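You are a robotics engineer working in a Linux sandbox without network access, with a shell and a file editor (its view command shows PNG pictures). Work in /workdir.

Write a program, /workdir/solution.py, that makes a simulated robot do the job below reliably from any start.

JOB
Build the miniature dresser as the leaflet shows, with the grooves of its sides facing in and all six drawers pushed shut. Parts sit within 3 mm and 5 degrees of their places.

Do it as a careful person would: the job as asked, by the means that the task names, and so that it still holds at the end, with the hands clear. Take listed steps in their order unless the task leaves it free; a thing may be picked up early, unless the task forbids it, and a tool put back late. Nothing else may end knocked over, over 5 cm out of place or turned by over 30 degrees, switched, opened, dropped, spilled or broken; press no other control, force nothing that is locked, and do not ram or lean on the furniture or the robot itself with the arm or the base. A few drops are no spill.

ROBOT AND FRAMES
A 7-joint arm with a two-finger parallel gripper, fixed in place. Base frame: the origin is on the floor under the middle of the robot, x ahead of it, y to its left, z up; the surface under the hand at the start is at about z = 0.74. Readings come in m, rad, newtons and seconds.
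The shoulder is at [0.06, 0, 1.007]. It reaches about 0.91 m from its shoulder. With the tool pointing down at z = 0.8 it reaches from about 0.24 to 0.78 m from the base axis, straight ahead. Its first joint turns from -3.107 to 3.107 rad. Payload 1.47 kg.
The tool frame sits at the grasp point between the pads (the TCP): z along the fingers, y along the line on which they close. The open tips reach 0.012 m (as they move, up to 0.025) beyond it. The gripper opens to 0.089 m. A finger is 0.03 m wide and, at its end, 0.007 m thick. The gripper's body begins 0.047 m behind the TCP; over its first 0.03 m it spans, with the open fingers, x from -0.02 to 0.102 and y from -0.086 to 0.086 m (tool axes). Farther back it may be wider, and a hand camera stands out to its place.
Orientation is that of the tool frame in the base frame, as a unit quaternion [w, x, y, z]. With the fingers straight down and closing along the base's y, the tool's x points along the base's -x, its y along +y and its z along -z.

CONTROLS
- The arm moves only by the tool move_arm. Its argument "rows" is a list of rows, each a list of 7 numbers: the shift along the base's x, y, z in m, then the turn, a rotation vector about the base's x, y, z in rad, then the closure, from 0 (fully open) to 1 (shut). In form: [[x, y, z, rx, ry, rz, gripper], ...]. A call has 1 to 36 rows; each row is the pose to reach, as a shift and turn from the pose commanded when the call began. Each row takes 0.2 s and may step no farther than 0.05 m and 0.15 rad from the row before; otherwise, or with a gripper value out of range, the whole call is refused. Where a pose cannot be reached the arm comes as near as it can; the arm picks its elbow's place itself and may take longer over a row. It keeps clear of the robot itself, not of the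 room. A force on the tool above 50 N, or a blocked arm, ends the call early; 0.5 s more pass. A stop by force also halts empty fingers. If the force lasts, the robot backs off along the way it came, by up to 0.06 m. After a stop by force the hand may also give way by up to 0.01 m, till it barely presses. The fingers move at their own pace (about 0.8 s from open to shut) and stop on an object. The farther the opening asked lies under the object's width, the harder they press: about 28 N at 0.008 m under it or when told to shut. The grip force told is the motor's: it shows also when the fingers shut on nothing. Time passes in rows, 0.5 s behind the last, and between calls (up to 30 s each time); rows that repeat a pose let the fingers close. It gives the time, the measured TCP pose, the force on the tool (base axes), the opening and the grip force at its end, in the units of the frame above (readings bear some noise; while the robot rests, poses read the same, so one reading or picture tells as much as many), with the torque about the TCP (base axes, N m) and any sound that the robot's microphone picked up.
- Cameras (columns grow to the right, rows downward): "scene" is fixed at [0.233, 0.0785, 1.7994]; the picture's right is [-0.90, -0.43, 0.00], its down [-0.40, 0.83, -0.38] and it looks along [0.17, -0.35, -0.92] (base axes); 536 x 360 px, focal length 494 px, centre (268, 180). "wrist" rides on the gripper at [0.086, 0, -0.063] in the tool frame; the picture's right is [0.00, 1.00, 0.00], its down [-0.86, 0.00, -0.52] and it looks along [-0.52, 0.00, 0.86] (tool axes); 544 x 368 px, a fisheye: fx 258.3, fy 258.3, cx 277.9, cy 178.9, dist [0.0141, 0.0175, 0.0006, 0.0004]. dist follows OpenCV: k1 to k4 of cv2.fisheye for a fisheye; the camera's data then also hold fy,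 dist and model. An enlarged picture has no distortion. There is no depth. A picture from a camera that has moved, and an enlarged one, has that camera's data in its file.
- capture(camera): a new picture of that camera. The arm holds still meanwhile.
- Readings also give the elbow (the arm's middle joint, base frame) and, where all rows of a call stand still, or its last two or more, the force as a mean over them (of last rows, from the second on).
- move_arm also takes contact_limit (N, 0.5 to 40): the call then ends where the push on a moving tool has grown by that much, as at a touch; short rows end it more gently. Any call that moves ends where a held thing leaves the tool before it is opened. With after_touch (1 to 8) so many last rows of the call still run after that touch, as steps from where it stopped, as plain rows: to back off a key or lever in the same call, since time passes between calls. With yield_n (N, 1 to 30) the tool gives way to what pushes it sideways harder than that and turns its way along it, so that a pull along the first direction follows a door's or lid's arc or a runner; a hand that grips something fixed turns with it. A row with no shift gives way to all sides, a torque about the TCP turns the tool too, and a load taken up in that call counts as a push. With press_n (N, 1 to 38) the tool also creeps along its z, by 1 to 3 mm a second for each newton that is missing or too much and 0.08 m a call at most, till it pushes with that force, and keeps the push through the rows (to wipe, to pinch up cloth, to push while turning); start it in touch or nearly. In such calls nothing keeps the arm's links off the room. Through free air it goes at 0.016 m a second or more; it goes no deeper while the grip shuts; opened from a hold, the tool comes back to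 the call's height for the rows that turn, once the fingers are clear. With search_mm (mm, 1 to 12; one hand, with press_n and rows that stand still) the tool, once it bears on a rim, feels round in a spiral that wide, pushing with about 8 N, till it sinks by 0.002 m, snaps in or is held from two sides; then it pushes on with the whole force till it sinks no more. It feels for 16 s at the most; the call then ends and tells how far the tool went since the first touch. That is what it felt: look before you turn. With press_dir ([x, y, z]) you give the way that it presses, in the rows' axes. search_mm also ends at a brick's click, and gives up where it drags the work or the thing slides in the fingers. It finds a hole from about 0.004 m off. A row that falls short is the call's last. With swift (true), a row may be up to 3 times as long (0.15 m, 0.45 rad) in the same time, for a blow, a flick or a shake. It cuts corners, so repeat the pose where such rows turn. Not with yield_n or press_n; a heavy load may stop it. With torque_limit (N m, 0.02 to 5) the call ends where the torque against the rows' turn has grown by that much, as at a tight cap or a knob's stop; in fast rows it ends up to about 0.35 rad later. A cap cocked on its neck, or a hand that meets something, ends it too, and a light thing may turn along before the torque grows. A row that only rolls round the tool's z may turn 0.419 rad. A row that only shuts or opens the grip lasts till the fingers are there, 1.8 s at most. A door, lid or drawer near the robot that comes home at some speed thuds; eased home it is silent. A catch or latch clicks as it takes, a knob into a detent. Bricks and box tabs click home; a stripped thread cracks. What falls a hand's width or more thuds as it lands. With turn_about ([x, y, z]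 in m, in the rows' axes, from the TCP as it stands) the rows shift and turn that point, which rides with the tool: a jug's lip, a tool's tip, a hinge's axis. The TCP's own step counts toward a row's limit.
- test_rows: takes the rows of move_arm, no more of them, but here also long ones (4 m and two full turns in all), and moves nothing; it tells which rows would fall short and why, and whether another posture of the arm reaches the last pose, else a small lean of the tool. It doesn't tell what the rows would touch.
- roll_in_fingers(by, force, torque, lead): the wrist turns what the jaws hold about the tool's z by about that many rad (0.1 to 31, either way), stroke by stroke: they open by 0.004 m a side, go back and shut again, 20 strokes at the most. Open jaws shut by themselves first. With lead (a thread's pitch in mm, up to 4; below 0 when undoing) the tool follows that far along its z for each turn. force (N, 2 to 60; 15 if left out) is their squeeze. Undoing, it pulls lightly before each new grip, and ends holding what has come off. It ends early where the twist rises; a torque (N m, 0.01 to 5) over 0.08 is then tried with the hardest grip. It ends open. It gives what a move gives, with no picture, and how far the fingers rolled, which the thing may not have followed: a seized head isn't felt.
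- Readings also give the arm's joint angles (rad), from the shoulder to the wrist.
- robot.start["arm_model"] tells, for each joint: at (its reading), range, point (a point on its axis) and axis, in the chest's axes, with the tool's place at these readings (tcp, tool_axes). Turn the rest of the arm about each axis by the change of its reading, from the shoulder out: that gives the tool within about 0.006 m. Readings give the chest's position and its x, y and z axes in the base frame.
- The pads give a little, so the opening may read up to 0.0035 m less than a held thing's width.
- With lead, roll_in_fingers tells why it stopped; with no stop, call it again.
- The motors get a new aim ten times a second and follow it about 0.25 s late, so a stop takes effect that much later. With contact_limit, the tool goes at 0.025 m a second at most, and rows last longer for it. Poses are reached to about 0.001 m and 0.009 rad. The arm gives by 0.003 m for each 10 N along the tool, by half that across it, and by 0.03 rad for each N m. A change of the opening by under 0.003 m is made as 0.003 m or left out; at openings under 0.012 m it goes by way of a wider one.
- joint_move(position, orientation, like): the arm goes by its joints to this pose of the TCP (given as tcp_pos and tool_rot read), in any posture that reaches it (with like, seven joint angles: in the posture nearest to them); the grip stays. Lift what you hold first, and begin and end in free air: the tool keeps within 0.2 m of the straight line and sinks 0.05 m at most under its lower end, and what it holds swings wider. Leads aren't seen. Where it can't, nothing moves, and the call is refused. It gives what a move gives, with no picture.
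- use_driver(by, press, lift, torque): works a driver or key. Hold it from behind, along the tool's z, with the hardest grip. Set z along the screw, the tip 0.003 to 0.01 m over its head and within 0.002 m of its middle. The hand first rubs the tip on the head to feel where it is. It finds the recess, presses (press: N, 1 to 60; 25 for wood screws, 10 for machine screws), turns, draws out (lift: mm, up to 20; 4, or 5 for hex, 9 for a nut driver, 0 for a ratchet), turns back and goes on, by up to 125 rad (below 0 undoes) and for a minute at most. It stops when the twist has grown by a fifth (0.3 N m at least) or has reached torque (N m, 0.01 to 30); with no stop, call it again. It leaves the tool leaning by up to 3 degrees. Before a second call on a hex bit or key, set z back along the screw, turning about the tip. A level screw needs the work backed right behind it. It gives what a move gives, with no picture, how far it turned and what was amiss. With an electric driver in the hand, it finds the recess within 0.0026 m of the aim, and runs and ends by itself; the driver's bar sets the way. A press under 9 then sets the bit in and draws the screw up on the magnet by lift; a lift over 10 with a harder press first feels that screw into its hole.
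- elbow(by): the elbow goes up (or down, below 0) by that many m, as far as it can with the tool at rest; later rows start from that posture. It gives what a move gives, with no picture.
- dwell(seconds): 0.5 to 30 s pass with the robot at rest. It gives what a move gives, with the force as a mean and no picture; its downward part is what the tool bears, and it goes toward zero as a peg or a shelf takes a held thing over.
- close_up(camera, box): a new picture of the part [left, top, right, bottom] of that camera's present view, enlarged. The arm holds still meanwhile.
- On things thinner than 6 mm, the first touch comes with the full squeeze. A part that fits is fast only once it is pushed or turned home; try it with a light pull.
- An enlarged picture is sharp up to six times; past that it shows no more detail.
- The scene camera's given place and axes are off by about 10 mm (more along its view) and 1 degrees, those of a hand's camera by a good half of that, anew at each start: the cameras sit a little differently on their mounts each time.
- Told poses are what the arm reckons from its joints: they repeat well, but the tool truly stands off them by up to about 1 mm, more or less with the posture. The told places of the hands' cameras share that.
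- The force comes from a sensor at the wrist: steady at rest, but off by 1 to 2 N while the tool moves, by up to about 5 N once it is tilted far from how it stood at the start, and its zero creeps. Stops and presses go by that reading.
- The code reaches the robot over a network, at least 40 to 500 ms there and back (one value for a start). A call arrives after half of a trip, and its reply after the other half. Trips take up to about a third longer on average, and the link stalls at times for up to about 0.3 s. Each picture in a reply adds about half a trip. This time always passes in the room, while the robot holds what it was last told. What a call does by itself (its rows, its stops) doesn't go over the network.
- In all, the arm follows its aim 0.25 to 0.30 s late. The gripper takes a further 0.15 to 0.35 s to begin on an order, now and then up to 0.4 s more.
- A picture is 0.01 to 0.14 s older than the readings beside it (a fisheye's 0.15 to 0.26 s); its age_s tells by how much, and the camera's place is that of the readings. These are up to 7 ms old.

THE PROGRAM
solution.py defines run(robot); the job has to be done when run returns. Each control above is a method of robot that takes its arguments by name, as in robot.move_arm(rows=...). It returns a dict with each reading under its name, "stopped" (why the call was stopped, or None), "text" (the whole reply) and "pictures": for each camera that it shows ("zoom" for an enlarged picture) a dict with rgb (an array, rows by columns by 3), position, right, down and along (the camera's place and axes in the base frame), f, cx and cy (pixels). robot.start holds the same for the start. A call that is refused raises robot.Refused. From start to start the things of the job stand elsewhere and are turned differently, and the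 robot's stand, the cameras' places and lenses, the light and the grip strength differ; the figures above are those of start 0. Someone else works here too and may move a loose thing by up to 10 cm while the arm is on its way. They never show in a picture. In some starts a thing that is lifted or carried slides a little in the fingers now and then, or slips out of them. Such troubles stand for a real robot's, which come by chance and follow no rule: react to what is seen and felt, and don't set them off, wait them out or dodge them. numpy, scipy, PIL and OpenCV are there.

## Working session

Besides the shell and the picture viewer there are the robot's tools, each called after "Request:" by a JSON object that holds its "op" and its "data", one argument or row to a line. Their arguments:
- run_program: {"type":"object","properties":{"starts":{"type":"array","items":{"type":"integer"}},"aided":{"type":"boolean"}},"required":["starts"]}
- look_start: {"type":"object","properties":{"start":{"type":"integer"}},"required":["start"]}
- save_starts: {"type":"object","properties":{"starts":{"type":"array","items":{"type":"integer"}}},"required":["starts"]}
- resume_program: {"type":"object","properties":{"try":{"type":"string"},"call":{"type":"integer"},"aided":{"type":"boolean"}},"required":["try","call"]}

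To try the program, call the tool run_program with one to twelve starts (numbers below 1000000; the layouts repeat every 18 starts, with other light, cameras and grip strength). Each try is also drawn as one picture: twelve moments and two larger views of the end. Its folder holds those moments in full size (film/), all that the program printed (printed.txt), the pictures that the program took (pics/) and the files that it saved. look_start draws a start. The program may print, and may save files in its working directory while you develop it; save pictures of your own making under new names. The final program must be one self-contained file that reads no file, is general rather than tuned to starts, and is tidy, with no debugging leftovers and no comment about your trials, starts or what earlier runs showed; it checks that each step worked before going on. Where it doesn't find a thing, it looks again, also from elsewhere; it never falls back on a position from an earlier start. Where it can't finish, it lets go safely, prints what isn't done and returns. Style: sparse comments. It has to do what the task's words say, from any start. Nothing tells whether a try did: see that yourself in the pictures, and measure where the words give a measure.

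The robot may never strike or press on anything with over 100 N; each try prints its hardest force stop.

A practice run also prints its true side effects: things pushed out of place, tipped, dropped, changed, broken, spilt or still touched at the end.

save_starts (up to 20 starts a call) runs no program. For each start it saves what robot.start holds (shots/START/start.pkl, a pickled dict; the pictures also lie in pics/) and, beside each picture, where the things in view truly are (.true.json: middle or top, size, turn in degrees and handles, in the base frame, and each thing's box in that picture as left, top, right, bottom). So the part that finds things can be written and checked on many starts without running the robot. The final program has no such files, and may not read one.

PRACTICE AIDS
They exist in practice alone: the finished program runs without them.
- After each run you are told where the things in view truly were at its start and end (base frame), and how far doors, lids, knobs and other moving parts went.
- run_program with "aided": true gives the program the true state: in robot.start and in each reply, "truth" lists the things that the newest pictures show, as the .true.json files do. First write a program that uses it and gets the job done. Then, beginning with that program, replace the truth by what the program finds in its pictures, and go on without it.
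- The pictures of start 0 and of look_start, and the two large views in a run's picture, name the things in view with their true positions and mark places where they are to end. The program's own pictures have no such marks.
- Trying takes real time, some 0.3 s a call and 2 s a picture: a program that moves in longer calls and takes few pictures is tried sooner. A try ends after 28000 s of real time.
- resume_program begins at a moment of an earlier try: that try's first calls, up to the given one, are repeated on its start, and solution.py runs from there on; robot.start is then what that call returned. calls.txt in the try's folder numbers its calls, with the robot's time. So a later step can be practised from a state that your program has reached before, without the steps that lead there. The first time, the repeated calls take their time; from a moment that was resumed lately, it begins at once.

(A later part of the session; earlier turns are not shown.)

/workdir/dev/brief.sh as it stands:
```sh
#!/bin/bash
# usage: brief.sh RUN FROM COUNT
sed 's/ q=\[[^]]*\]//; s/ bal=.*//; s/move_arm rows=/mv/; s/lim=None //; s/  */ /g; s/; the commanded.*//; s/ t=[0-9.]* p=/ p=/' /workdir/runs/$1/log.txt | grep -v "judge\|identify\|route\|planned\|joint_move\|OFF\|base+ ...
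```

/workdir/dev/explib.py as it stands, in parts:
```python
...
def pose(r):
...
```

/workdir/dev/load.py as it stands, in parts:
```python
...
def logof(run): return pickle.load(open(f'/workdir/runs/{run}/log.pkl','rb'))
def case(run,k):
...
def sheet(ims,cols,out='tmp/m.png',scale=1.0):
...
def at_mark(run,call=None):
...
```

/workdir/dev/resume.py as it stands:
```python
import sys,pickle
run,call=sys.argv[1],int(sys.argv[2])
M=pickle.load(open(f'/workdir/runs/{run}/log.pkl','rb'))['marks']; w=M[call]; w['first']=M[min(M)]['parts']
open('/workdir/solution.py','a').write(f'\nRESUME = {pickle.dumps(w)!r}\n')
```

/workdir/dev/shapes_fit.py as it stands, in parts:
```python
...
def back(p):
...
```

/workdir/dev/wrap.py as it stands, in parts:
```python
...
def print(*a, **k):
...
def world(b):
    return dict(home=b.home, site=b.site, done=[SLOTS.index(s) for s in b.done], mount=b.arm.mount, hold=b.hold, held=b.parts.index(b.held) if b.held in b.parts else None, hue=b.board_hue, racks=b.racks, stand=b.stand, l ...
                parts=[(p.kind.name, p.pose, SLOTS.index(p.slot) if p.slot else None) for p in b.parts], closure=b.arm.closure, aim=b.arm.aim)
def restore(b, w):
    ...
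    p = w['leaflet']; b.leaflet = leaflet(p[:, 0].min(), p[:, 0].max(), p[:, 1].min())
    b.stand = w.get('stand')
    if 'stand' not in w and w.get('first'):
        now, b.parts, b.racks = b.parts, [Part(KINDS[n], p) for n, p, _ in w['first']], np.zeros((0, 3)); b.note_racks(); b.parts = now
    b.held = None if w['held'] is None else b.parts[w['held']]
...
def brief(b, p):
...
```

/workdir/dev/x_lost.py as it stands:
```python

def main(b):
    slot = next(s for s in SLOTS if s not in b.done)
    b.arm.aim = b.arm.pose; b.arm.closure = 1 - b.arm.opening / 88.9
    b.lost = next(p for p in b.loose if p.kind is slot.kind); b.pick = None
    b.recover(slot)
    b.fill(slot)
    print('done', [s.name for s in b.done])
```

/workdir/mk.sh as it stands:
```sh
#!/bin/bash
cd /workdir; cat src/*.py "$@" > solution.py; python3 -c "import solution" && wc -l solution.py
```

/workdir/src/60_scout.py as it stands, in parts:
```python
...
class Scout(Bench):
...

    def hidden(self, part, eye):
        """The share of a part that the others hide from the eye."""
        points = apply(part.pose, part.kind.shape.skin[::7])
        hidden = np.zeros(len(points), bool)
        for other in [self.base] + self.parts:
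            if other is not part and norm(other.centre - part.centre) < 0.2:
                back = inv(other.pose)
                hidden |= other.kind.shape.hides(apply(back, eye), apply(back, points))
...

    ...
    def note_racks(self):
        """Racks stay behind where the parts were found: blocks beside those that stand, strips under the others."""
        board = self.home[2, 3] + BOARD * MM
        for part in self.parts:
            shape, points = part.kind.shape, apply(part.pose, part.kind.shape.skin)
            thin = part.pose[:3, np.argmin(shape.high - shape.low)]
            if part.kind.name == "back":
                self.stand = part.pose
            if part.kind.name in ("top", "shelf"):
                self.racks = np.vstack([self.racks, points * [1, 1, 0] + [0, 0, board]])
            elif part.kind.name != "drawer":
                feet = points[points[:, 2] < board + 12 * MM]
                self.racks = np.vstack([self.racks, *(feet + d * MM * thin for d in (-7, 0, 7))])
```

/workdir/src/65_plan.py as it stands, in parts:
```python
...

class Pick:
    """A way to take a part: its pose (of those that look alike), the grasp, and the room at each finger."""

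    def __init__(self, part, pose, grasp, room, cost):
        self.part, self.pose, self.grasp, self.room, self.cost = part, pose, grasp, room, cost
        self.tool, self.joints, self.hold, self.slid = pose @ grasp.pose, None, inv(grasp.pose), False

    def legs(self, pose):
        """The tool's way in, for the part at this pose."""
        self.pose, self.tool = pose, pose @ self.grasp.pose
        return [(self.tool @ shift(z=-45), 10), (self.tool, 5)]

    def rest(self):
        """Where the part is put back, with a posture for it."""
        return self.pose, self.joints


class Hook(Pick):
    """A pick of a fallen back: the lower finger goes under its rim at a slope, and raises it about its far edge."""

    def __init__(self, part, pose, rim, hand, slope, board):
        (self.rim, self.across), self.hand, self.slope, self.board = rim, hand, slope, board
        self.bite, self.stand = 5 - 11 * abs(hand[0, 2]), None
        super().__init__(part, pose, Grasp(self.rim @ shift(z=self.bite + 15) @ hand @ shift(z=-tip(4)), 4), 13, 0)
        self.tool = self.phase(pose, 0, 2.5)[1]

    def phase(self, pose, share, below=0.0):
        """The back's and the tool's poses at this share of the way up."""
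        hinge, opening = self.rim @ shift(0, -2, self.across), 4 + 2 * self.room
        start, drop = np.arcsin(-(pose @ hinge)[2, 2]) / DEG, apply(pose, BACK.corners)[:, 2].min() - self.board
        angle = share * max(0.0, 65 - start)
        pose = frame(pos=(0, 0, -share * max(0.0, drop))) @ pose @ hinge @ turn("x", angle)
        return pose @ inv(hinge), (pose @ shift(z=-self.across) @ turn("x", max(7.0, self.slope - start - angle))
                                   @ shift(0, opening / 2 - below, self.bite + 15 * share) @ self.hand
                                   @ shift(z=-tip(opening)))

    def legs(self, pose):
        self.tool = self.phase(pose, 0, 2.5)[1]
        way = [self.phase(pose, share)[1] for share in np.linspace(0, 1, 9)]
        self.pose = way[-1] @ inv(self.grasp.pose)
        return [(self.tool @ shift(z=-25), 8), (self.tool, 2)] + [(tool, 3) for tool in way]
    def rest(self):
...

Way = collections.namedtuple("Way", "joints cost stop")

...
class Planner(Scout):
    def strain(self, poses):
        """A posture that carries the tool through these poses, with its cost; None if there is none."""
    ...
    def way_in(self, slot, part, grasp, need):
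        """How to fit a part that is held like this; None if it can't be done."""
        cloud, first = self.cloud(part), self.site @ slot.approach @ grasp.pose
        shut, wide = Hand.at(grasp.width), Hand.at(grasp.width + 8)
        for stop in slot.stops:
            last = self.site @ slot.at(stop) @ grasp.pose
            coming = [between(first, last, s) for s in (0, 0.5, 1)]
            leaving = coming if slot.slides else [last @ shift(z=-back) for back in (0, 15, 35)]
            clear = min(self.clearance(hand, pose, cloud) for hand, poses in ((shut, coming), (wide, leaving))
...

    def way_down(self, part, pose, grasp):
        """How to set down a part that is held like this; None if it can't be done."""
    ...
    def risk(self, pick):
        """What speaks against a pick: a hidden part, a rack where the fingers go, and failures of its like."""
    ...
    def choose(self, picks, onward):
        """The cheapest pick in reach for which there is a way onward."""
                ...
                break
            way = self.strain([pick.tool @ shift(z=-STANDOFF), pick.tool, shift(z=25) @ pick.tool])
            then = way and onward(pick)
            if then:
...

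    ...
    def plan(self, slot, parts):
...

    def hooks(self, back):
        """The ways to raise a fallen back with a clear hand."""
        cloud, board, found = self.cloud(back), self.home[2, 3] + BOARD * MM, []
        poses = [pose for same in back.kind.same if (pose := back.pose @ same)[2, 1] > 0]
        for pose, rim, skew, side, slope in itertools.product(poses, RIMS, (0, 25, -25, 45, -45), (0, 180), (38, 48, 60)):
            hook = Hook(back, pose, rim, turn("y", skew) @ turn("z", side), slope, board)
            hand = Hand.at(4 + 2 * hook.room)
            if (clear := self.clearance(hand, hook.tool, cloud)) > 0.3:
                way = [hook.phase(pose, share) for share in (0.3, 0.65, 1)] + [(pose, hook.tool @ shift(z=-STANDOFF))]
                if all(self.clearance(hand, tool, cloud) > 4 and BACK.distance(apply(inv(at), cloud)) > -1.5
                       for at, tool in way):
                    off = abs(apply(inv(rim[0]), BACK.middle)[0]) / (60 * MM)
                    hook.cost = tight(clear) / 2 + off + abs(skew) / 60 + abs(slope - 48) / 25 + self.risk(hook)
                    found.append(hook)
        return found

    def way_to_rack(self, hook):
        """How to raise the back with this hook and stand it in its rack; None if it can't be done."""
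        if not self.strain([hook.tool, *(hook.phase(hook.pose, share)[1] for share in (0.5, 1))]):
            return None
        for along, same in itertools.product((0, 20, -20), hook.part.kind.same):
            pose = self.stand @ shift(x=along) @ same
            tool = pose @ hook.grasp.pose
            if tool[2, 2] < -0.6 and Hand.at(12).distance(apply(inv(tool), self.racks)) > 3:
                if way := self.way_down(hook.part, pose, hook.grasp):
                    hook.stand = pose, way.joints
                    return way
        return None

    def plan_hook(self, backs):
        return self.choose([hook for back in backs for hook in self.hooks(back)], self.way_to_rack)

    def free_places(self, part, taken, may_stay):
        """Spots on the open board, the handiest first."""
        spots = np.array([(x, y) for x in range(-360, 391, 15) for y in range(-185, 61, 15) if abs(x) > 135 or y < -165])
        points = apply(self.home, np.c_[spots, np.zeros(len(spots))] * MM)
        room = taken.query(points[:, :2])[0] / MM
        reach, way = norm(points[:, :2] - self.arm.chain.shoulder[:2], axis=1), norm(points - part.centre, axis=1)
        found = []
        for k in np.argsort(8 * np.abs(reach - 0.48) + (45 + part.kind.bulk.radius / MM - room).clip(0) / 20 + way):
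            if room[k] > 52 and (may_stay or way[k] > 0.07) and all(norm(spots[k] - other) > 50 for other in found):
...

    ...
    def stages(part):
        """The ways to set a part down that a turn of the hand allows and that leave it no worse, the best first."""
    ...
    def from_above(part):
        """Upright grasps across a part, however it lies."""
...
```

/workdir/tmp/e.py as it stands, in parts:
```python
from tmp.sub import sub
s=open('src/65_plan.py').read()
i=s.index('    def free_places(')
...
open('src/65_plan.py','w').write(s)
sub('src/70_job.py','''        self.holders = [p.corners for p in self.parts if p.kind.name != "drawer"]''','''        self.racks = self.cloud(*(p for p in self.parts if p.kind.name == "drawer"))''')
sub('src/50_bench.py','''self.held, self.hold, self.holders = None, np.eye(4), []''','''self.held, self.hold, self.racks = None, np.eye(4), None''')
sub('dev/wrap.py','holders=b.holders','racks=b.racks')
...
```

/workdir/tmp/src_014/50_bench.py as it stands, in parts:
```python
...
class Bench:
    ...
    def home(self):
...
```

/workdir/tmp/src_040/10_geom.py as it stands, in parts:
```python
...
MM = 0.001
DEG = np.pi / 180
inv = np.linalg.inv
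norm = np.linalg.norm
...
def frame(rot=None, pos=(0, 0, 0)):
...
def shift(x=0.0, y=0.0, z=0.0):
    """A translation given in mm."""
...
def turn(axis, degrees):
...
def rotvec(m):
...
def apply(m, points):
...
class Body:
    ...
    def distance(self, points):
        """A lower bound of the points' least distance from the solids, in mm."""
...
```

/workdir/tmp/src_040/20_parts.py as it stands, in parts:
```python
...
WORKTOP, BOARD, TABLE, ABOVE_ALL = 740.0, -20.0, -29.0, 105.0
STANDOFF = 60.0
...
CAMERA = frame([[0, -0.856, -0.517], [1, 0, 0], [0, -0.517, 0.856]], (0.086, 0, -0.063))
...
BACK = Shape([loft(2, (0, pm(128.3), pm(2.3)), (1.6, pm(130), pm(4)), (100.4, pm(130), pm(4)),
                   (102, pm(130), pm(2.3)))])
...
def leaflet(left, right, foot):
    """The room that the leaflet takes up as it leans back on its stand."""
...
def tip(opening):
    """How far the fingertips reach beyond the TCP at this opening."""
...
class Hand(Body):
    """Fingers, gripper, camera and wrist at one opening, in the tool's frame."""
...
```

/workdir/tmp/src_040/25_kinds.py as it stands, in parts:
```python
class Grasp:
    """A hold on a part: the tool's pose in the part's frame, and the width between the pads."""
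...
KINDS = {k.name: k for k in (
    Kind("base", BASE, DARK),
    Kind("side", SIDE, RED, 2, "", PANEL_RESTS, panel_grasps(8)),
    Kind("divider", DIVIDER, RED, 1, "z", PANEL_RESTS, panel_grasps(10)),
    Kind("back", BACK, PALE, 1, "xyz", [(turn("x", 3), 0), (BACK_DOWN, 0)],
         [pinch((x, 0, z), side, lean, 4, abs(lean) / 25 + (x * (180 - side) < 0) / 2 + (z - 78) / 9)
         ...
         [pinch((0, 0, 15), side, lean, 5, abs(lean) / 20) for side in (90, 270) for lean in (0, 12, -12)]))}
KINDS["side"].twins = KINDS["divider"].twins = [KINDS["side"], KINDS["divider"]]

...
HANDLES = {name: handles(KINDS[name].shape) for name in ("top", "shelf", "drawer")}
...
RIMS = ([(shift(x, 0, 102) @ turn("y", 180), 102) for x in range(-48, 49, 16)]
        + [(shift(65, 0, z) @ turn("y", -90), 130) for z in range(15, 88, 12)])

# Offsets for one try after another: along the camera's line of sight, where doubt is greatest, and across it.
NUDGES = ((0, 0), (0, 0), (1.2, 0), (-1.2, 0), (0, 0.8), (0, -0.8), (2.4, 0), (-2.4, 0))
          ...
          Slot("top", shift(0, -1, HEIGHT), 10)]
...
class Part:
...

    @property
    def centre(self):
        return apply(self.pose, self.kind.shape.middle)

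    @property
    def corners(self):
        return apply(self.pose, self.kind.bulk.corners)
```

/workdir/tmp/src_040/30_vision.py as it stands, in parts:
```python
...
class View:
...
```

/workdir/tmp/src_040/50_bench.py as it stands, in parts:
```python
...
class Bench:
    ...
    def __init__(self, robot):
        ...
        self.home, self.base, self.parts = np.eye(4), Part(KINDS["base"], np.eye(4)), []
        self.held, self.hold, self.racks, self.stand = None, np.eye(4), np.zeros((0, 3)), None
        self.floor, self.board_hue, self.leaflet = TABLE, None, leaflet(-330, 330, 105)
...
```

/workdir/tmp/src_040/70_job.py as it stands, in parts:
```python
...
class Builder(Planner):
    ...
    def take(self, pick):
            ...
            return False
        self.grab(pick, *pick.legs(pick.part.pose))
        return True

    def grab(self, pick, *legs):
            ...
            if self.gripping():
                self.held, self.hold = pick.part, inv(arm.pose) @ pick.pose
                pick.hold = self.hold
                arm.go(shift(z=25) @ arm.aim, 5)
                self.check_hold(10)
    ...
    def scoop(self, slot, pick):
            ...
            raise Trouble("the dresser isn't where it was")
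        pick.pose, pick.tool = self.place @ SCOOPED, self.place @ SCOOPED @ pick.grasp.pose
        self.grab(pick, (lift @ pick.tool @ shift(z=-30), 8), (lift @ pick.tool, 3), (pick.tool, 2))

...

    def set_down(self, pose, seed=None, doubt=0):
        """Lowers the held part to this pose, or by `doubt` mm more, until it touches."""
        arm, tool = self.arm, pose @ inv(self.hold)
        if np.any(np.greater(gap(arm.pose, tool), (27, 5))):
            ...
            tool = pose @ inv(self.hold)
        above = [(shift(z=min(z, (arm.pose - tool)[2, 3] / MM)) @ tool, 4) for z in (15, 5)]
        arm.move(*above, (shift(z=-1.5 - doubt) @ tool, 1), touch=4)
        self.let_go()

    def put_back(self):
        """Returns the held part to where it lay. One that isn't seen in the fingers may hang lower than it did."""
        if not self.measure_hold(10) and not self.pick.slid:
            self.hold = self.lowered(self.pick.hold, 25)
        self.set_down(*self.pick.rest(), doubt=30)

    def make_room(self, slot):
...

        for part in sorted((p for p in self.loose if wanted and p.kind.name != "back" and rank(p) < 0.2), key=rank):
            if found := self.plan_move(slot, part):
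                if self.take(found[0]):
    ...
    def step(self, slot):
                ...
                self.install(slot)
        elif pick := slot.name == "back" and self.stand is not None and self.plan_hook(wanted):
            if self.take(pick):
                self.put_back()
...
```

```bash
cd /workdir && grep "fit 2[012] " runs/042_start115/log.txt; ls runs/042_start115 | grep "fit_01[5-9]\|fit_02[0-3]" | tr '\n' ' '; cat > tmp/t.py <<'EOF'
from dev.load import *
ims=[]
for k in (17,20,23):
    b,parts,vs,F=case('042_start115',k); v=vs[0]
    im=np.ascontiguousarray(v.rgb[...,::-1]).copy()
    for p in v.project(apply(parts[0].pose,parts[0].kind.shape.points[::3])): cv2.circle(im,tuple(np.int32(p*16)),12,(0,255,0),-1,cv2.LINE_AA,4)
    seen=apply(inv(v.tool@b.arm.mount@CAMERA),apply(parts[0].pose,parts[0].kind.shape.corners)); px=b.arm.lens.pixels(seen); print(v.f,v.centre,px.min(0),px.max(0), (inv(v.pose)@parts[0].pose)[:3,3], v.project(parts[0].centre))
    ims.append(im)
sheet(ims,3)
EOF
python3 -m tmp.t
```

```text
  fit 20 @53 divider held: d=[0. 0. 0.][0. 0. 0.] sup=0.00 bal=0.00 ev=0 n=7
  fit 21 @53 divider held: d=[0. 0. 0.][0. 0. 0.] sup=0.00 bal=0.00 ev=0 n=7
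  fit 22 @53 divider held: d=[0. 0. 0.][0. 0. 0.] sup=0.00 bal=0.00 ev=0 n=7
fit_015_0.jpg fit_016_0.jpg fit_017_0.jpg fit_018_0.jpg fit_019_0.jpg fit_020_0.jpg fit_021_0.jpg fit_022_0.jpg fit_023_0.jpg  331.2 [259.9 256.5] [227.61  71.85] [337.79 299.86] [ 0.   -0.04  0.13] [[266.78 253.49]]
 325.1 [263.1 255.5] [226.22  70.95] [336.93 301.18] [ 0.   -0.04  0.13] [[269.61 253.62]]
 411.6 [263.9 254.2] [226.22  70.95] [336.93 301.18] [ 0.   -0.04  0.13] [[270.8  252.47]]
```

View /workdir/tmp/m.png

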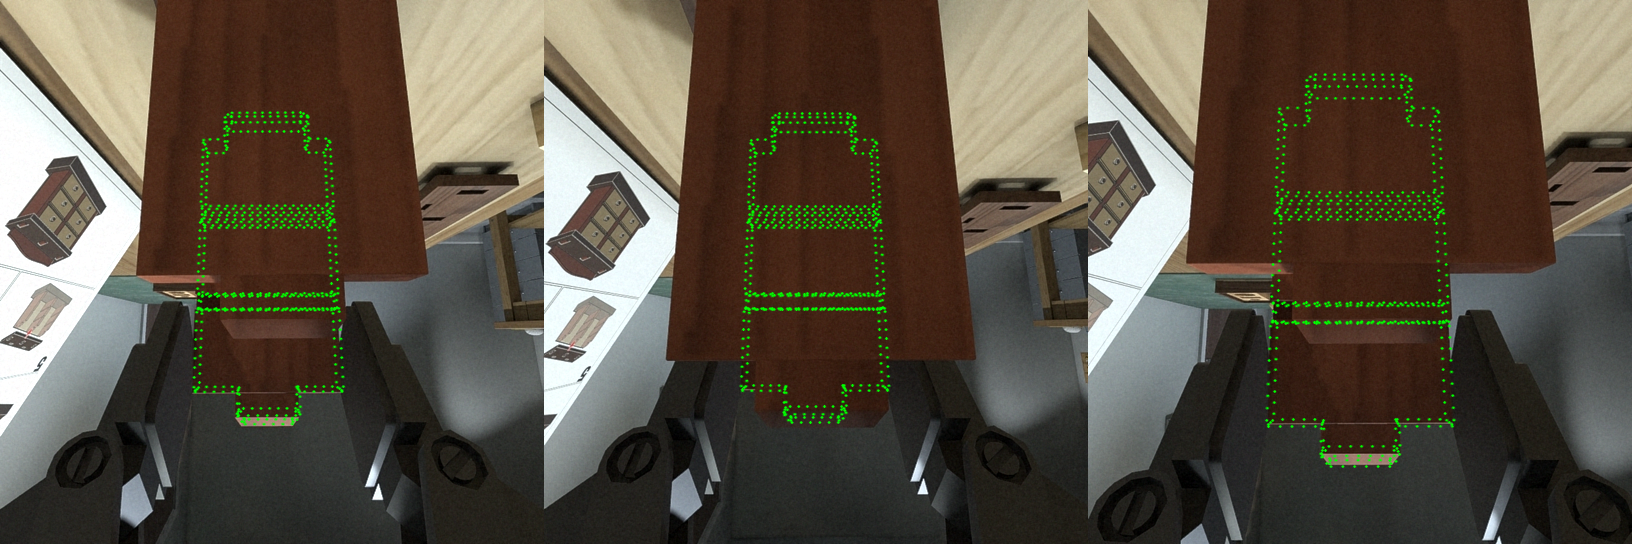

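```bash
cd /workdir && ./mk.sh dev/wrap.py dev/x_lost.py && python3 dev/resume.py 041_start110 112
```

```text
2160 solution.py
```

Request:
{"op": "resume_program", "data": {
  "try": "040_start110",
  "call": 121
}}

```text
start 110: the program ran to its end; ended at 850 s after 282 calls; force stops 0; side effects: none; picture: runs/043_start110/film.png
truly, at the start (base frame, m): dresser side middle [0.415, 0.35, 0.805], turned -90.0 degrees; dresser divider middle [0.415, 0.415, 0.805], turned -90.0 degrees; dresser side middle [0.415, 0.48, 0.805], turned 90.0 degrees; dresser back middle [0.502, 0.47, 0.8], turned -90.0 degrees; dresser top middle [0.312, 0.375, 0.762], turned -90.0 degrees; gallery rail middle [0.33, 0.535, 0.763], turned -90.0 degrees; drawer shelf middle [0.31, 0.065, 0.76], turned -90.0 degrees; drawer shelf middle [0.31, -0.015, 0.76], turned -90.0 degrees; drawer shelf middle [0.31, -0.095, 0.76], turned -90.0 degrees; drawer shelf middle [0.31, -0.175, 0.76], turned -90.0 degrees; miniature drawer middle [0.518, 0.065, 0.762], turned -151.0 degrees; miniature drawer middle [0.262, 0.138, 0.762], turned 177.0 degrees; miniature drawer middle [0.576, -0.162, 0.76], turned -166.0 degrees; miniature drawer middle [0.413, -0.005, 0.762], turned -164.0 degrees; miniature drawer middle [0.432, -0.229, 0.76], turned -164.0 degrees; miniature drawer middle [0.399, -0.132, 0.762], turned 111.0 degrees
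truly, at the end (base frame, m): dresser side middle [0.462, 0.261, 0.813], turned -89.0 degrees; dresser divider middle [0.415, 0.415, 0.805], turned -90.0 degrees; dresser side middle [0.508, 0.051, 0.753], turned 2.0 degrees; dresser back middle [0.501, 0.47, 0.8], turned -90.0 degrees; dresser top middle [0.312, 0.375, 0.762], turned -90.0 degrees; gallery rail middle [0.33, 0.535, 0.763], turned -90.0 degrees; drawer shelf middle [0.31, 0.065, 0.76], turned -90.0 degrees; drawer shelf middle [0.31, -0.015, 0.76], turned -90.0 degrees; drawer shelf middle [0.31, -0.095, 0.76], turned -90.0 degrees; drawer shelf middle [0.31, -0.175, 0.76], turned -90.0 degrees; miniature drawer middle [0.492, -0.161, 0.762], turned -150.0 degrees; miniature drawer middle [0.262, 0.138, 0.762], turned 177.0 degrees; miniature drawer middle [0.576, -0.162, 0.76], turned -166.0 degrees; miniature drawer middle [0.417, -0.009, 0.762], turned -150.0 degrees; miniature drawer middle [0.432, -0.229, 0.76], turned -164.0 degrees; miniature drawer middle [0.399, -0.132, 0.762], turned 111.0 degrees
@136 right side: no side can be brought to its place
@149 right side: no side can be brought to its place
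@232 right side: no side can be brought to its place
@245 right side: no side can be brought to its place
@257 right side: no side can be brought to its place
@269 right side: no side can be brought to its place
@281 right side: no side can be brought to its place
@281 Stopped: the right side couldn't be fitted.
@281 drift [ 0.24 -1.79] 0.7
@282 Not done: right side, divider, back, top, lower left shelf, lower right shelf, upper left shelf, upper right shelf, bottom left drawer, bottom right drawer, middle left drawer, middle right drawer, upper left drawer, upper right drawer, rail.
@282 t 849.6
```

```bash
cd /workdir && dev/brief.sh 043_start110 1 90 | grep -v "held:" | head -70
```

```text
 [3] mv4 p=[517.3 233.7 960.9] F=[-0.6 0.1 0.3] w=39.2 
 [4] mv1 p=[517.1 233.7 960.5] F=[-0.4 0.1 0.2] w=88.8 
 [7] mv5 p=[517.7 97.5 960.4] F=[0. 0.3 0.1] w=88.8 
 [10] mv6 p=[414.2 177.1 961.6] F=[ 0. -0.2 0.1] w=88.8 
 FOUND 15 drawer[334. -72. -7.][ -0. -0. -159.] drawer[367. 110. -10.][-11. -9. -76.] drawer[ 66. -206. -7.][ 0. -1. -93.] divider[-215. -54. 36.][ 0. -0. -0.] rail[-335.
 [14] mv11 p=[485. 484.5 959.8] F=[-0.4 0.2 0. ] w=88.8 
 [17] mv7 p=[458.3 322.9 960.2] F=[-0.2 0. -0.1] w=88.8 
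 [20] mv7 p=[473.3 137.3 960. ] F=[0.2 0.2 0. ] w=88.8 
 [23] mv7 p=[469.5 -26.5 959.7] F=[ 0.1 0.3 -0.1] w=88.8 
 [26] mv8 p=[ 462.6 -224.5 960.8] F=[ 0.6 -0.3 0.2] w=88.8 
 [30] mv6 p=[ 313. -232.5 960.6] F=[0. 0. 0.3] w=88.8 
 [33] mv7 p=[329.5 -58.8 960.1] F=[-0.3 -0.1 -0.1] w=88.8 
 [36] mv7 p=[334. 132.7 960.4] F=[0.6 0.1 0.1] w=88.8 
 [40] mv7 p=[323.2 324.1 960.2] F=[ 0.5 -0.3 0.2] w=88.8 
 [44] mv7 p=[320.4 490.6 960.7] F=[ 0. -0.2 0.3] w=88.8 
 FOUND 15 drawer[334. -72. -7.][ 0. -0. -159.] drawer[367. 110. -9.][-11. -9. -76.] drawer[ 67. -206. -7.][ -0. -1. -93.] divider[-214. -54. 36.][-0. -0. -0.] rail[-334. 
 [47] mv8 p=[497.9 589.3 960.6] F=[0. 0.5 0.6] w=88.8 
 [50] mv8 p=[280.8 506.3 960.1] F=[0.3 0.2 0.2] w=88.8 
 [53] mv8 p=[506.5 432.4 960.2] F=[0.4 0.4 0.6] w=88.8 
 [56] mv9 p=[284.9 342.5 960.6] F=[ 0. 0. -0.1] w=88.8 
 [59] mv9 p=[511.8 257.7 960.6] F=[ 0.9 -0.1 0.2] w=88.8 
 [62] mv8 p=[296.8 193.7 960.7] F=[0.3 0. 0.3] w=88.8 
 [65] mv9 p=[536.6 97.3 961.2] F=[0.5 0.3 0.1] w=88.8 
 [69] mv8 p=[315.2 40.8 960.3] F=[ 0.3 -0.1 0.4] w=88.8 
 [72] mv9 p=[537.1 -70.7 960.5] F=[0.2 0.2 0.4] w=88.8 
 [75] mv9 p=[ 292.3 -137.3 960.4] F=[ 0.1 -0.1 0.1] w=88.8 
 [79] mv9 p=[ 536.6 -231.9 961.6] F=[-0.1 0.2 0.1] w=88.8 
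 [82] mv9 p=[ 312.2 -313.7 961.2] F=[ 0.5 -0.2 0.4] w=88.8 
 [85] mv18 p=[553.4 216.5 914. ] F=[ 0.5 -0.2 0.3] w=88.8 
 FOUND 16 drawer[334. -72. -7.][ 0. -0. -159.] drawer[367. 110. -10.][-11. -9. -76.] drawer[ 67. -206. -7.][ -0. -1. -93.] divider[-215. -54. 36.][-0. -0. 0.] rail[-335. 
 [89] mv6 p=[ 488. 165.2 1039.8] F=[0.3 0. 0. ] w=88.8 
== right side mark 91 t=372
!! make room right side
 take drawer[139. 53. -7.][ 0. -0. -61.] cost 0.25 room 9 g [ 0. 0. 32.] [ 0. 0. -1.] [ 0.13 0.16 -0. 2.24 -0. 0.74 -1.94]
 [92] mv8 p=[519.8 62.2 841.2] F=[0.1 0. 0.3] w=88.8 
 [93] mv1 p=[519.6 61.8 840.9] F=[-0.1 0. 0.3] w=68.8 
 fit 7 @95 drawer: d=[-0.36 -0.06 0.21][ 0.29 -0.25 -0.04] sup=0.73
 [96] mv12 lim=6.0 p=[519.6 62.3 780.6] F=[0.1 0. 0.9] w=68.8 
 [97] mv1 p=[519.8 62.3 780.9] F=[0.3 0.1 1.4] w=50.9 
 [98] mv6 p=[519.6 62.3 806.1] F=[ 0. -0.1 0.1] w=50.9 
 set down [273.55 57.05 -20. ]
 [101] mv5 p=[523.6 -72.4 805.9] F=[ 0.1 -0.3 0.3] w=50.9 
 [104] mv13 lim=4.0 p=[523.5 -72.4 781.4] F=[-0.1 -0.2 0.4] w=50.9 STOP stopped in row 13: the force on the tool changed by as much as was asked
 [105] mv1 p=[523.4 -72.5 781.4] F=[-0.2 -0.4 0.3] w=58.9 
 [106] mv8 p=[524.1 -72.9 841.6] F=[-0.5 0.1 0.4] w=59.2 
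== right side mark 106 t=400
!! make room right side
 take drawer[209. -53. -7.][ 0. -0. -74.] cost 0.10 room 9 g [ 0. 0. 32.] [ 0. 0. -1.] [-0.02 -0.17 0. 2.63 -0.01 0.68 -1.87]
 [107] mv6 p=[413.5 -8.3 841.2] F=[-0.2 0. 0. ] w=59.2 
 [108] mv1 p=[413.4 -8.2 841.7] F=[-0.3 -0.2 0.1] w=68.8 
 fit 12 @110 drawer: d=[-0.17 0.03 -0.07][ 0.04 -0.34 -0.15] sup=0.65
 [111] mv12 lim=6.0 p=[413.6 -8. 780.9] F=[ 0.1 -0.1 0.2] w=68.8 
 [112] mv1 p=[413.6 -8. 781.1] F=[ 0. -0.5 0.6] w=50.9 
 [113] mv6 p=[413.8 -7.7 806.3] F=[-0.4 0. -0.1] w=50.9 
 set down [168.55 12.05 -20. ]
 [116] mv3 p=[479.3 32.5 806.3] F=[-0.3 -0.1 0.4] w=50.9 
 [119] mv13 lim=4.0 p=[480.1 32.7 781.4] F=[-0.4 0. 2. ] w=50.9 
 [120] mv1 p=[479.1 32.5 780. ] F=[ 0.1 -0.4 -0.2] w=59.2 
 [121] mv8 p=[479.2 32.7 839.8] F=[-0.2 0.1 0.1] w=59.2 
== right side mark 121 t=425
!! make room right side
 take drawer[168. 13. -7.][ 0. -0. -60.] cost 0.04 room 9 g [ 0. 0. 32.] [ 0. 0. -1.] [ 0.08 0.04 0. 2.4 -0. 0.71 -2.01]
 [122] mv1 p=[480.2 33.1 840.9] F=[-0.2 -0.3 -0.2] w=59.2 
 [123] mv1 p=[480.1 33.1 840.9] F=[-0.4 -0.2 -0.1] w=68.8 
 fit 17 @125 drawer: d=[-0.24 -0.77 0.17][ 0.18 -0.15 0.06] sup=0.71
 [126] mv12 lim=6.0 p=[479.3 32.6 780.9] F=[ 0. 0. -0.3] w=68.8 
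 [127] mv1 p=[479.5 32.6 781.3] F=[ 0.1 -0.2 0.3] w=50.9 
 [128] mv6 p=[479.1 32.8 806.2] F=[-0.5 0. -0.5] w=50.9 
 set down [213.55 -47.95 -20. ]
 [131] mv3 p=[418.6 -12.3 806.5] F=[ 0. -0.2 0.1] w=50.9 
```

```bash
cd /workdir && grep "^==\|  take\|set down\|^!!" runs/043_start110/log.txt | cut -c1-150 | head -40; cat > tmp/t.py <<'EOF'
from dev.load import *
run='043_start110'; M=logof(run)['marks']; print(list(M))
for call in (91,max(M)):
    b=at_mark(run,call); b.floor=TABLE; slot=SLOTS[1]
    part=next(p for p in b.loose if p.kind.name=='side'); print(brief(b,part), 'leaflet',b.leaflet.points.min(0)/MM, (inv(b.home)@part.pose)[:3,:3])
    picks=list(b.picks(part,slot.kind.grasps)); print('direct picks',len(picks))
    for p in picks: print('   ',p.grasp.pose[:3,2],p.cost, b.strain([p.tool@shift(z=-STANDOFF),p.tool,shift(z=25)@p.tool]), b.way_in(slot,part,p.grasp,0.5))
    picks=list(b.picks(part,HANDLES['side'])); print('handle picks',len(picks), sum(b.strain([p.tool@shift(z=-STANDOFF),p.tool,shift(z=25)@p.tool]) is not None for p in picks))
    print('from above',len(list(b.picks(part,b.from_above(part)))))
    print('stages',[np.round(rotvec(r)/DEG) for r,_ in b.stages(part)])
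    for rot,_ in b.stages(part)[:2]:
      for g in slot.kind.grasps:
        if (rot@g.pose)[2,2]<-0.6: print('  rot',np.round(rotvec(rot)/DEG),'grasp',np.round(g.pose[:3,2],2),np.round(g.pose[:3,0],2),'cam up',(rot@g.pose)[2,0]>0,b.way_in(slot,part,g,0.5))
EOF
python3 -m tmp.t
```

```text
== right side mark 91 t=372
!! make room right side
  take drawer[139.  53.  -7.][  0.  -0. -61.] cost 0.25 room 9 g [ 0.  0. 32.] [ 0.  0. -1.] [ 0.13  0.16 -0.    2.24 -0.    0.74 -1.94]
  set down [273.55  57.05 -20.  ]
== right side mark 106 t=400
!! make room right side
  take drawer[209. -53.  -7.][  0.  -0. -74.] cost 0.10 room 9 g [ 0.  0. 32.] [ 0.  0. -1.] [-0.02 -0.17  0.    2.63 -0.01  0.68 -1.87]
  set down [168.55  12.05 -20.  ]
== right side mark 121 t=425
!! make room right side
  take drawer[168.  13.  -7.][  0.  -0. -60.] cost 0.04 room 9 g [ 0.  0. 32.] [ 0.  0. -1.] [ 0.08  0.04  0.    2.4  -0.    0.71 -2.01]
  set down [213.55 -47.95 -20.  ]
== right side mark 136 t=450
!! make room right side
!! right side: no side can be brought to its place
== right side mark 149 t=486
!! make room right side
!! right side: no side can be brought to its place
== right side mark 161 t=521
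!! make room right side
  take side[-53.  65. -16.][-118.  -19. -118.] cost 3.56 room 3.5 g [21.  0. 73.] [-1.  0. -0.] [ 0.43  0.38  0.    1.94  0.01  0.83 -1.44]
  set down [106.3  40.  -16. ]
== right side mark 177 t=550
!! make room right side
  take side[150.  40. -16.][127.  -0. 127.] cost 2.26 room 9 g [21. -0. 45.] [-1.  0. -0.] [ 0.11  0.14 -0.    2.29 -0.    0.71 -1.45]
  set down [112.15  61.85 -16.  ]
== right side mark 193 t=576
!! make room right side
  take side[149.  40. -16.][111. -30. 110.] cost 2.14 room 9 g [21. -0. 45.] [-1.  0. -0.] [ 0.11  0.13  0.    2.3   0.    0.7  -0.93]
  set down [112.15  61.85 -16.  ]
== right side mark 205 t=597
!! make room right side
  take side[151.  40. -16.][110. -30. 110.] cost 2.15 room 9 g [21. -0. 45.] [-1.  0. -0.] [ 0.11  0.14 -0.    2.3  -0.    0.71 -0.93]
  set down [112.15  61.85 -16.  ]
== right side mark 217 t=618
!! make room right side
  take drawer[273.  56.  -7.][  0.  -0. -60.] cost 0.43 room 9 g [ 0.  0. 32.] [ 0.  0. -1.] [-0.15  0.17 -0.    2.22 -0.01  0.74 -2.23]
  set down [363.55  27.05 -20.  ]
== right side mark 232 t=669
!! make room right side
 [91, 106, 121, 136, 149, 161, 177, 193, 205, 217, 232, 245, 257, 269, 281]
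 side[-53.  65.  -7.][116.  47. 125.] leaflet [-230.    111.94  -29.  ] [[-0.13  0.31  0.94]
 [ 0.39 -0.86  0.33]
 [ 0.91  0.41 -0.  ]]
 direct picks 0
 handle picks 0 0
 from above 0
 stages [array([  0., -90.,   0.]), array([ 88., -22.,  22.]), array([-88., -22., -22.]), array([ 88.,  22., -22.])]
   rot [  0. -90.   0.] grasp [-0.71  0.   -0.71] [ 0.71 -0.   -0.71] cam up True None
   rot [  0. -90.   0.] grasp [-0.71  0.   -0.71] [-0.71  0.    0.71] cam up False Way(joints=array([ 0.68,  0.33, -0.02,  1.95, -0.59,  1.44,  2.49]), cost=np.float64(0.2049000152305287), stop=0)
   rot [ 88. -22.  22.] grasp [ 0.   -0.77 -0.64] [ 0.   -0.64  0.77] cam up False None
   rot [ 88. -22.  22.] grasp [-0.   -0.77 -0.64] [ 0.    0.64 -0.77] cam up True None
 side[149.  40. -15.][111. -29. 110.] leaflet [-230.    111.94  -29.  ] [[ 0.   -0.5   0.87]
 [-0.   -0.87 -0.5 ]
 [ 1.   -0.   -0.  ]]
 direct picks 1
     [-0.71  0.   -0.71] 4.666288448617766 Way(joints=array([-0.36,  0.09, -0.02,  2.53,  1.22,  0.85, -2.43]), cost=np.float64(0.6211367707623929), stop=0) None
 handle picks 18 18
 from above 6
 stages [array([  0., -90.,   0.]), array([-88., -22., -22.]), array([ 88., -22.,  22.]), array([-88.,  22.,  22.]), array([ 88.,  22., -22.])]
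   rot [  0. -90.   0.] grasp [-0.71  0.   -0.71] [ 0.71 -0.   -0.71] cam up True None
   rot [  0. -90.   0.] grasp [-0.71  0.   -0.71] [-0.71  0.    0.71] cam up False Way(joints=array([ 0.68,  0.33, -0.02,  1.96, -0.6 ,  1.43,  2.49]), cost=np.float64(0.2052393828933707), stop=0)
   rot [-88. -22. -22.] grasp [ 0.    0.77 -0.64] [ 0.   -0.64 -0.77] cam up True None
   rot [-88. -22. -22.] grasp [ 0.    0.77 -0.64] [0.   0.64 0.77] cam up False None
```

```bash
cd /workdir && python3 - <<'EOF'
import sys; sys.path.insert(0,'tmp')
from sub import sub
s=open('src/65_plan.py').read()
a,b=s.index('class Pick:'),s.index('Way = collections')
s=s[:a]+'''class Pick:
    """A way to take a part: its pose (of those that look alike), the grasp, and the room at each finger."""

    def __init__(self, part, pose, grasp, room, cost):
        self.part, self.grasp, self.room, self.cost = part, grasp, room, cost
        self.joints, self.hold, self.slid, self.rack = None, inv(grasp.pose), False, None
        self.aim(pose)

    def aim(self, pose):
        self.pose, self.tool = pose, pose @ self.grasp.pose

    def legs(self):
        """The tool's way in, up to where it grips."""
        return [(self.tool @ shift(z=-45), 10), (self.tool, 5)]

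    def stations(self):
        return [self.tool @ shift(z=-STANDOFF), self.tool, shift(z=25) @ self.tool]


class Hook(Pick):
    """A pick of a fallen back: the lower finger goes under its rim at a slope, and raises it about its far edge."""

    def __init__(self, part, pose, rim, hand, slope, board):
        (self.rim, self.across), self.hand, self.slope, self.board = rim, hand, slope, board
        self.full = 22 - 11 * abs(hand[0, 2])
        super().__init__(part, pose, Grasp(self.rim @ shift(z=self.full) @ hand @ shift(z=-tip(4)), 4), 13, 0)

    def aim(self, pose):
        """The finger goes as far under the rim as the board allows."""
        self.pose, self.bite = pose, 0.0
        spare = (apply(self.phase(0)[1], Hand.at(4 + 2 * self.room).corners)[:, 2].min() - self.board) / MM
        self.bite = min(self.full - 9, (spare - 1) / np.sin(self.slope * DEG))
        self.inward = (pose @ self.rim)[:3, 2] * [1, 1, 0]
        self.tool = shift(*(-5 * self.inward)) @ self.phase(0)[1]

    def phase(self, share):
        """The back's and the tool's poses at this share of the way up."""
        hinge, opening = self.rim @ shift(0, -2, self.across), 4 + 2 * self.room
        start = np.arcsin(-(self.pose @ hinge)[2, 2]) / DEG
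        angle, drop = share * max(0.0, 65 - start), apply(self.pose, BACK.corners)[:, 2].min() - self.board
        pose = frame(pos=(0, 0, -share * max(0.0, drop))) @ self.pose @ hinge @ turn("x", angle)
        return pose @ inv(hinge), (pose @ shift(z=-self.across) @ turn("x", max(7.0, self.slope - start - angle))
                                   @ shift(0, opening / 2, self.bite + share * (self.full - self.bite)) @ self.hand
                                   @ shift(z=-tip(opening)))

    def legs(self):
        arc = [(shift(*(3 * (1 - s) * self.inward)) @ self.phase(s)[1], 3 if s else 2) for s in np.linspace(0, 1, 9)]
        return [(self.tool @ shift(z=-25), 8), (self.tool, 2)] + arc

    def stations(self):
        return [self.tool @ shift(z=-STANDOFF), self.tool, self.phase(0.5)[1], self.phase(1)[1]]


'''+s[b:]
a,b=s.index('    def hooks(self'),s.index('    def free_places')
s=s[:a]+'''    def hooks(self, back):
        """The ways to raise a fallen back with a clear hand."""
        cloud, hand = self.cloud(back), Hand.at(30)
        low = np.vstack([cloud, self.racks])
        poses = [pose for same in back.kind.same if (pose := back.pose @ same)[2, 1] > 0]
        for pose, rim, skew, side, slope in itertools.product(poses, RIMS, SKEWS, (0, 180), (32, 40, 50, 60)):
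            hook = Hook(back, pose, rim, turn("y", skew) @ turn("z", side), slope, self.board)
            grip = hook.bite + 22 - hook.full
            if grip > 4 and all(self.clearance(hand, tool, low) > 0.3 for tool in (hook.tool, hook.phase(0)[1])):
                way = [hook.phase(share) for share in (0.3, 0.65, 1)] + [(pose, hook.tool @ shift(z=-STANDOFF))]
                if all(self.clearance(hand, tool, cloud) > 4 and BACK.distance(apply(inv(at), cloud)) > -1.5
                       for at, tool in way):
                    off = abs(apply(inv(rim[0]), BACK.middle)[0]) / (60 * MM)
                    hook.cost = off + abs(skew) / 40 + 12 / (grip * np.cos(slope * DEG)) + self.risk(hook)
                    yield hook

    def way_to_rack(self, pick):
        """How to stand a fallen part in an empty rack; None if it can't be done."""
        part, kind, ways = pick.part, pick.part.kind, []
        cloud, turns = self.cloud(part), kind.same + [kind.turned("z", 180)] * (len(kind.same) == 1)
        for stand, turned, along in itertools.product(self.stands, turns, (0, 20, -20) if kind.thin else (0,)):
            pose = stand.pose @ shift(x=along) @ turned
            tool = pose @ pick.grasp.pose
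            if (stand.kind is kind and tool[2, 2] < -0.6 and kind.bulk.distance(apply(inv(pose), cloud)) > 2
                    and Hand.at(pick.grasp.width + 8).distance(apply(inv(tool), self.racks)) > 3
                    and (way := self.way_down(part, pose, pick.grasp))):
                ways.append((Way(way.joints, way.cost + abs(along) / 40, 0), pose))
        if not ways:
            return None
        way, pose = min(ways, key=lambda w: w[0].cost)
        pick.rack = pose, way.joints
        return way

    def plan_rack(self, parts):
        """A pick of a fallen part that lets it be stood in a rack, from where it can be taken well."""
        fallen = [part for part in parts if abs(part.pose[2, 2]) < 0.95 and any(s.kind is part.kind for s in self.stands)]
        picks = [pick for part in fallen for pick in self.picks(part, part.kind.grasps)]
        return (self.choose(picks, self.way_to_rack)
                or self.choose([hook for part in fallen if part.kind.thin for hook in self.hooks(part)], self.way_to_rack))

'''+s[b:]
open('src/65_plan.py','w').write(s)
sub('src/65_plan.py','''            way = self.strain([pick.tool @ shift(z=-STANDOFF), pick.tool, shift(z=25) @ pick.tool])
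''','''            way = self.strain(pick.stations())
''')
sub('src/65_plan.py','''        shut, wide = Hand.at(grasp.width), Hand.at(grasp.width + 8)
        for stop in slot.stops:
''','''        shut, wide = Hand.at(grasp.width), Hand.at(grasp.width + 8)
        if self.hidden(part, (first @ CAMERA)[:3, 3], self.site @ slot.approach) > 0.45:
            return None
        for stop in slot.stops:
''')
sub('src/60_scout.py','''    def hidden(self, part, eye):
        """The share of a part that the others hide from the eye."""
        points = apply(part.pose, part.kind.shape.skin[::7])
''','''    def hidden(self, part, eye, pose=None):
        """The share of a part that the others hide from the eye, where it lies or at this pose."""
        points = apply(part.pose if pose is None else pose, part.kind.shape.skin[::7])
''')
sub('src/60_scout.py','norm(other.centre - part.centre) < 0.2:\n                back','norm(other.centre - points.mean(axis=0)) < 0.2:\n                back')
sub('src/60_scout.py','''        board = self.home[2, 3] + BOARD * MM
        for part in self.parts:''','''        for part in self.parts:''')
sub('src/60_scout.py','''            if part.kind.name == "back":
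                self.stand = part.pose
''','')
sub('src/60_scout.py','[0, 0, board]]','[0, 0, self.board]]')
sub('src/60_scout.py','< board + 12','< self.board + 12')
sub('src/50_bench.py','self.racks, self.stand = None, np.eye(4), np.zeros((0, 3)), None','self.racks, self.stands = None, np.eye(4), np.zeros((0, 3)), []')
sub('src/50_bench.py','''    @property
    def built(self):''','''    @property
    def board(self):
        return self.home[2, 3] + BOARD * MM

    @property
    def built(self):''')
sub('src/25_kinds.py','''for z in range(15, 88, 12)])
''','''for z in range(15, 88, 12)])
SKEWS = (0, 25, -25, 45, -45)
''')
sub('src/70_job.py','''        self.grab(pick, *pick.legs(pick.part.pose))
        return True
''','''        part = pick.part
        if part.kind.name in RACKED and abs(part.pose[2, 2]) > 0.99 and part.corners[:, 2].min() < self.board + 3 * MM:
            self.stands.append(Part(part.kind, part.pose))
        pick.aim(part.pose)
        self.grab(pick, *pick.legs())
        return True
''')
sub('src/70_job.py','''                self.held, self.hold = pick.part, inv(arm.pose) @ pick.pose
                pick.hold = self.hold
''','''                self.held = pick.part
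                self.hold = pick.hold = inv(arm.pose) @ legs[-1][0] @ inv(pick.grasp.pose)
''')
sub('src/70_job.py','''        pick.pose, pick.tool = self.place @ SCOOPED, self.place @ SCOOPED @ pick.grasp.pose
''','''        pick.aim(self.place @ SCOOPED)
''')
sub('src/70_job.py','''    def set_down(self, pose, seed=None, doubt=0):
        """Lowers the held part to this pose, or by `doubt` mm more, until it touches."""
''','''    def set_down(self, pose, seed=None, doubt=0, nudges=(0,)):
        """Lowers the held part to this pose, or by `doubt` mm more, until it touches. Where it touches early, as on
        the top of a rack, it is tried farther across by each of the nudges (mm)."""
''')
sub('src/70_job.py','''        above = [(shift(z=min(z, (arm.pose - tool)[2, 3] / MM)) @ tool, 4) for z in (15, 5)]
        arm.move(*above, (shift(z=-1.5 - doubt) @ tool, 1), touch=4)
        self.let_go()
''','''        heights, shape = np.minimum((16, 5), (arm.pose - tool)[2, 3] / MM), self.held.kind.shape
        for nudge in nudges:
            aside = shift(*(nudge * pose[:3, np.argmin(shape.high - shape.low)])) @ tool
            if nudge:
                arm.go(shift(z=4) @ arm.aim, 2)
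            arm.move(*((shift(z=z) @ aside, 4) for z in heights), (shift(z=-1.5 - doubt) @ aside, 1), touch=4)
            if (arm.pose - tool)[2, 3] < 7 * MM:
                break
        self.let_go()
''')
sub('src/70_job.py','''        """Returns the held part to where it lay. One that isn't seen in the fingers may hang lower than it did."""
        if not self.measure_hold(10) and not self.pick.slid:
            self.hold = self.lowered(self.pick.hold, 25)
        self.set_down(*self.pick.rest(), doubt=30)
''','''        """Returns the held part to its rack, or to where it lay. One that isn't seen may hang lower than it did."""
        pick = self.pick
        if not self.measure_hold(10) and not pick.slid:
            self.hold = self.lowered(pick.hold, 25)
        if pick.rack:
            self.set_down(*pick.rack, doubt=30, nudges=(0, 2, -2, 4, -4))
        else:
            self.set_down(pick.pose, pick.joints, doubt=30)
''')
sub('src/70_job.py','''        elif pick := slot.name == "back" and self.stand is not None and self.plan_hook(wanted):
''','''        elif pick := self.plan_rack(wanted):
''')
sub('src/70_job.py','''        for part in sorted((p for p in self.loose if wanted and p.kind.name != "back" and rank(p) < 0.2), key=rank):
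''','''        movable = [p for p in self.loose if p in wanted + blockers or p.kind.name == "drawer"]
        for part in sorted((p for p in movable if wanted and p.kind.name != "back" and rank(p) < 0.2), key=rank):
''')
sub('src/25_kinds.py','''KINDS["side"].twins = KINDS''','''RACKED = ("side", "divider", "back")
KINDS["side"].twins = KINDS''')
sub('dev/wrap.py','stand=b.stand, ','stands=[(s.kind.name, s.pose) for s in b.stands], ')
sub('dev/wrap.py','''    b.stand = w.get('stand')
    if 'stand' not in w and w.get('first'):
''','''    b.stands = [Part(KINDS[n], p) for n, p in w.get('stands', ())]
    if 'stands' not in w and w.get('first'):
        b.stands = [Part(KINDS[n], p) for n, p, _ in w['first'] if n in RACKED]
''')
EOF
./mk.sh dev/wrap.py && cat > tmp/t.py <<'EOF'
from dev.load import *
for run,call,k in (('043_start110',281,1),('042_start115',15,2),('042_start115',36,2),('035_start99',211,3),('036_start96',222,3),('036_start91',210,3),('036_start95',222,3),('036_start105',245,3),('036_start90',206,3),('036_start92',211,3),('036_start103',201,3),('036_start98',194,3)):
    b=at_mark(run,call); b.floor=TABLE; slot=SLOTS[k]
    if k<3:
        w=logof('041'+run[3:])['marks']; b.stands=[Part(KINDS[n],p) for n,p,_ in w[min(w)]['parts'] if n in RACKED]
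    wanted=[p for p in b.loose if p.kind is slot.kind]; t=time.time()
    d=b.plan(slot,wanted); r=b.plan_rack(wanted)
    print(run,[brief(b,p) for p in wanted],'direct',d and round(d.cost,1),'rack',r and (type(r).__name__,round(r.cost,1),np.round((inv(b.home)@r.rack[0])[:3,3]/MM),getattr(r,'slope',0),round(getattr(r,'bite',0),1),getattr(r,'full',0)),f'{time.time()-t:.0f}s')
b=at_mark('041_start110'); 
M=logof('041_start110')['marks']
for call in sorted(M)[::2][:16]:
    b=at_mark('041_start110',call); slot=next(s for s in SLOTS if s not in b.done); part=next((p for p in b.loose if p.kind is slot.kind),None)
    if part: print(slot.name,np.round([b.hidden(part,(b.site@slot.approach@g.pose@CAMERA)[:3,3],b.site@slot.approach) for g in slot.kind.grasps],2))
EOF
python3 -m tmp.t
```

```text
2189 solution.py
 043_start110 ['side[149.  40. -15.][111. -29. 110.]'] direct None rack ('Pick', np.float64(5.5), array([-150.,  -54.,   -7.]), 0, 0, 0) 0s
 042_start115 ['divider[-187. -114.    1.][ 59.  69. -66.]'] direct None rack None 0s
 042_start115 ['divider[-361.  -50.  -14.][ 76. -64.  76.]'] direct None rack ('Pick', np.float64(5.1), array([-215.,  -51.,   -7.]), 0, 0, 0) 0s
 035_start99 ['back[-265.  -26.   -9.][-101.    0.   -0.]'] direct None rack ('Hook', np.float64(2.9), array([-270.,   38.,  -20.]), 50, np.float64(8.4), np.float64(17.351199120852307)) 5s
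 036_start96 ['back[-174.  -37.   -6.][88. 20. 20.]'] direct None rack ('Hook', np.float64(2.9), array([-269.,   43.,  -20.]), 50, np.float64(8.1), np.float64(22.0)) 5s
 036_start91 ['back[-133.    9.   -7.][-93. -52.  40.]'] direct None rack ('Hook', np.float64(3.3), array([-269.,   37.,  -20.]), 40, np.float64(8.4), np.float64(17.351199120852307)) 4s
 036_start95 ['back[-178.   53.  -12.][71. 80. 71.]'] direct None rack ('Hook', np.float64(4.2), array([-271.,   37.,  -20.]), 40, np.float64(3.0), np.float64(17.351199120852307)) 2s
 036_start105 ['back[-98.  33.  31.][ -9.   6. -68.]'] direct 2.7 rack None 2s
 036_start90 ['back[-59.  84. -19.][90.  0.  0.]'] direct None rack None 0s
 036_start92 ['back[-128.   83.   -7.][  -0.  141. -112.]'] direct None rack None 1s
 036_start103 ['back[-78.  82.  -6.][   1. -110. -141.]'] direct None rack None 1s
 036_start98 ['back[-171.  -86.   -3.][84. -7. -8.]'] direct None rack None 4s
 left side [0. 0. 0. 0. 0. 0. 0. 0. 0. 0. 0. 0. 0. 0. 0. 0. 0. 0. 0. 0. 0. 0.]
 right side [0. 0. 0. 0. 0. 0. 0. 0. 0. 0. 0. 0. 0. 0. 0. 0. 0. 0. 0. 0. 0. 0.]
 divider [0.   0.08 0.   0.42 0.   0.73 0.   0.   0.09 0.   0.42 0.   0.73 0.   0.   0.   0.   0.   0.   0.   0.   0.  ]
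 back [0. 0. 0. 0. 0. 0. 0. 0. 0. 0. 0. 0. 0. 0. 0. 0. 0. 0. 0. 0. 0. 0. 0. 0. 0. 0. 0. 0. 0. 0. 0. 0. 0. 0. 0. 0. 0. 0. 0. 0.]
 top [0. 0. 0. 0. 0. 0. 0. 0. 0. 0. 0. 0. 0. 0. 0. 0. 0. 0. 0. 0. 0. 0. 0. 0.]
 lower left shelf [0. 0. 0. 0.]
 lower right shelf [0. 0. 0. 0.]
 upper left shelf [0. 0. 0. 0.]
 upper right shelf [0. 0. 0. 0.]
 bottom left drawer [0. 0. 0. 0.]
 bottom right drawer [0. 0. 0. 0.]
 middle left drawer [0. 0. 0. 0.]
 middle right drawer [0. 0. 0. 0.]
 upper left drawer [0. 0. 0. 0.]
 upper right drawer [0. 0. 0. 0.]
```

```bash
cd /workdir && python3 - <<'EOF'
import sys; sys.path.insert(0,'tmp')
from sub import sub
sub('src/65_plan.py','self.site @ slot.approach) > 0.45:','self.site @ slot.approach) > 0.3:')
EOF
./mk.sh dev/wrap.py dev/x_lost.py && python3 dev/resume.py 041_start115 153
```

```text
2197 solution.py
```

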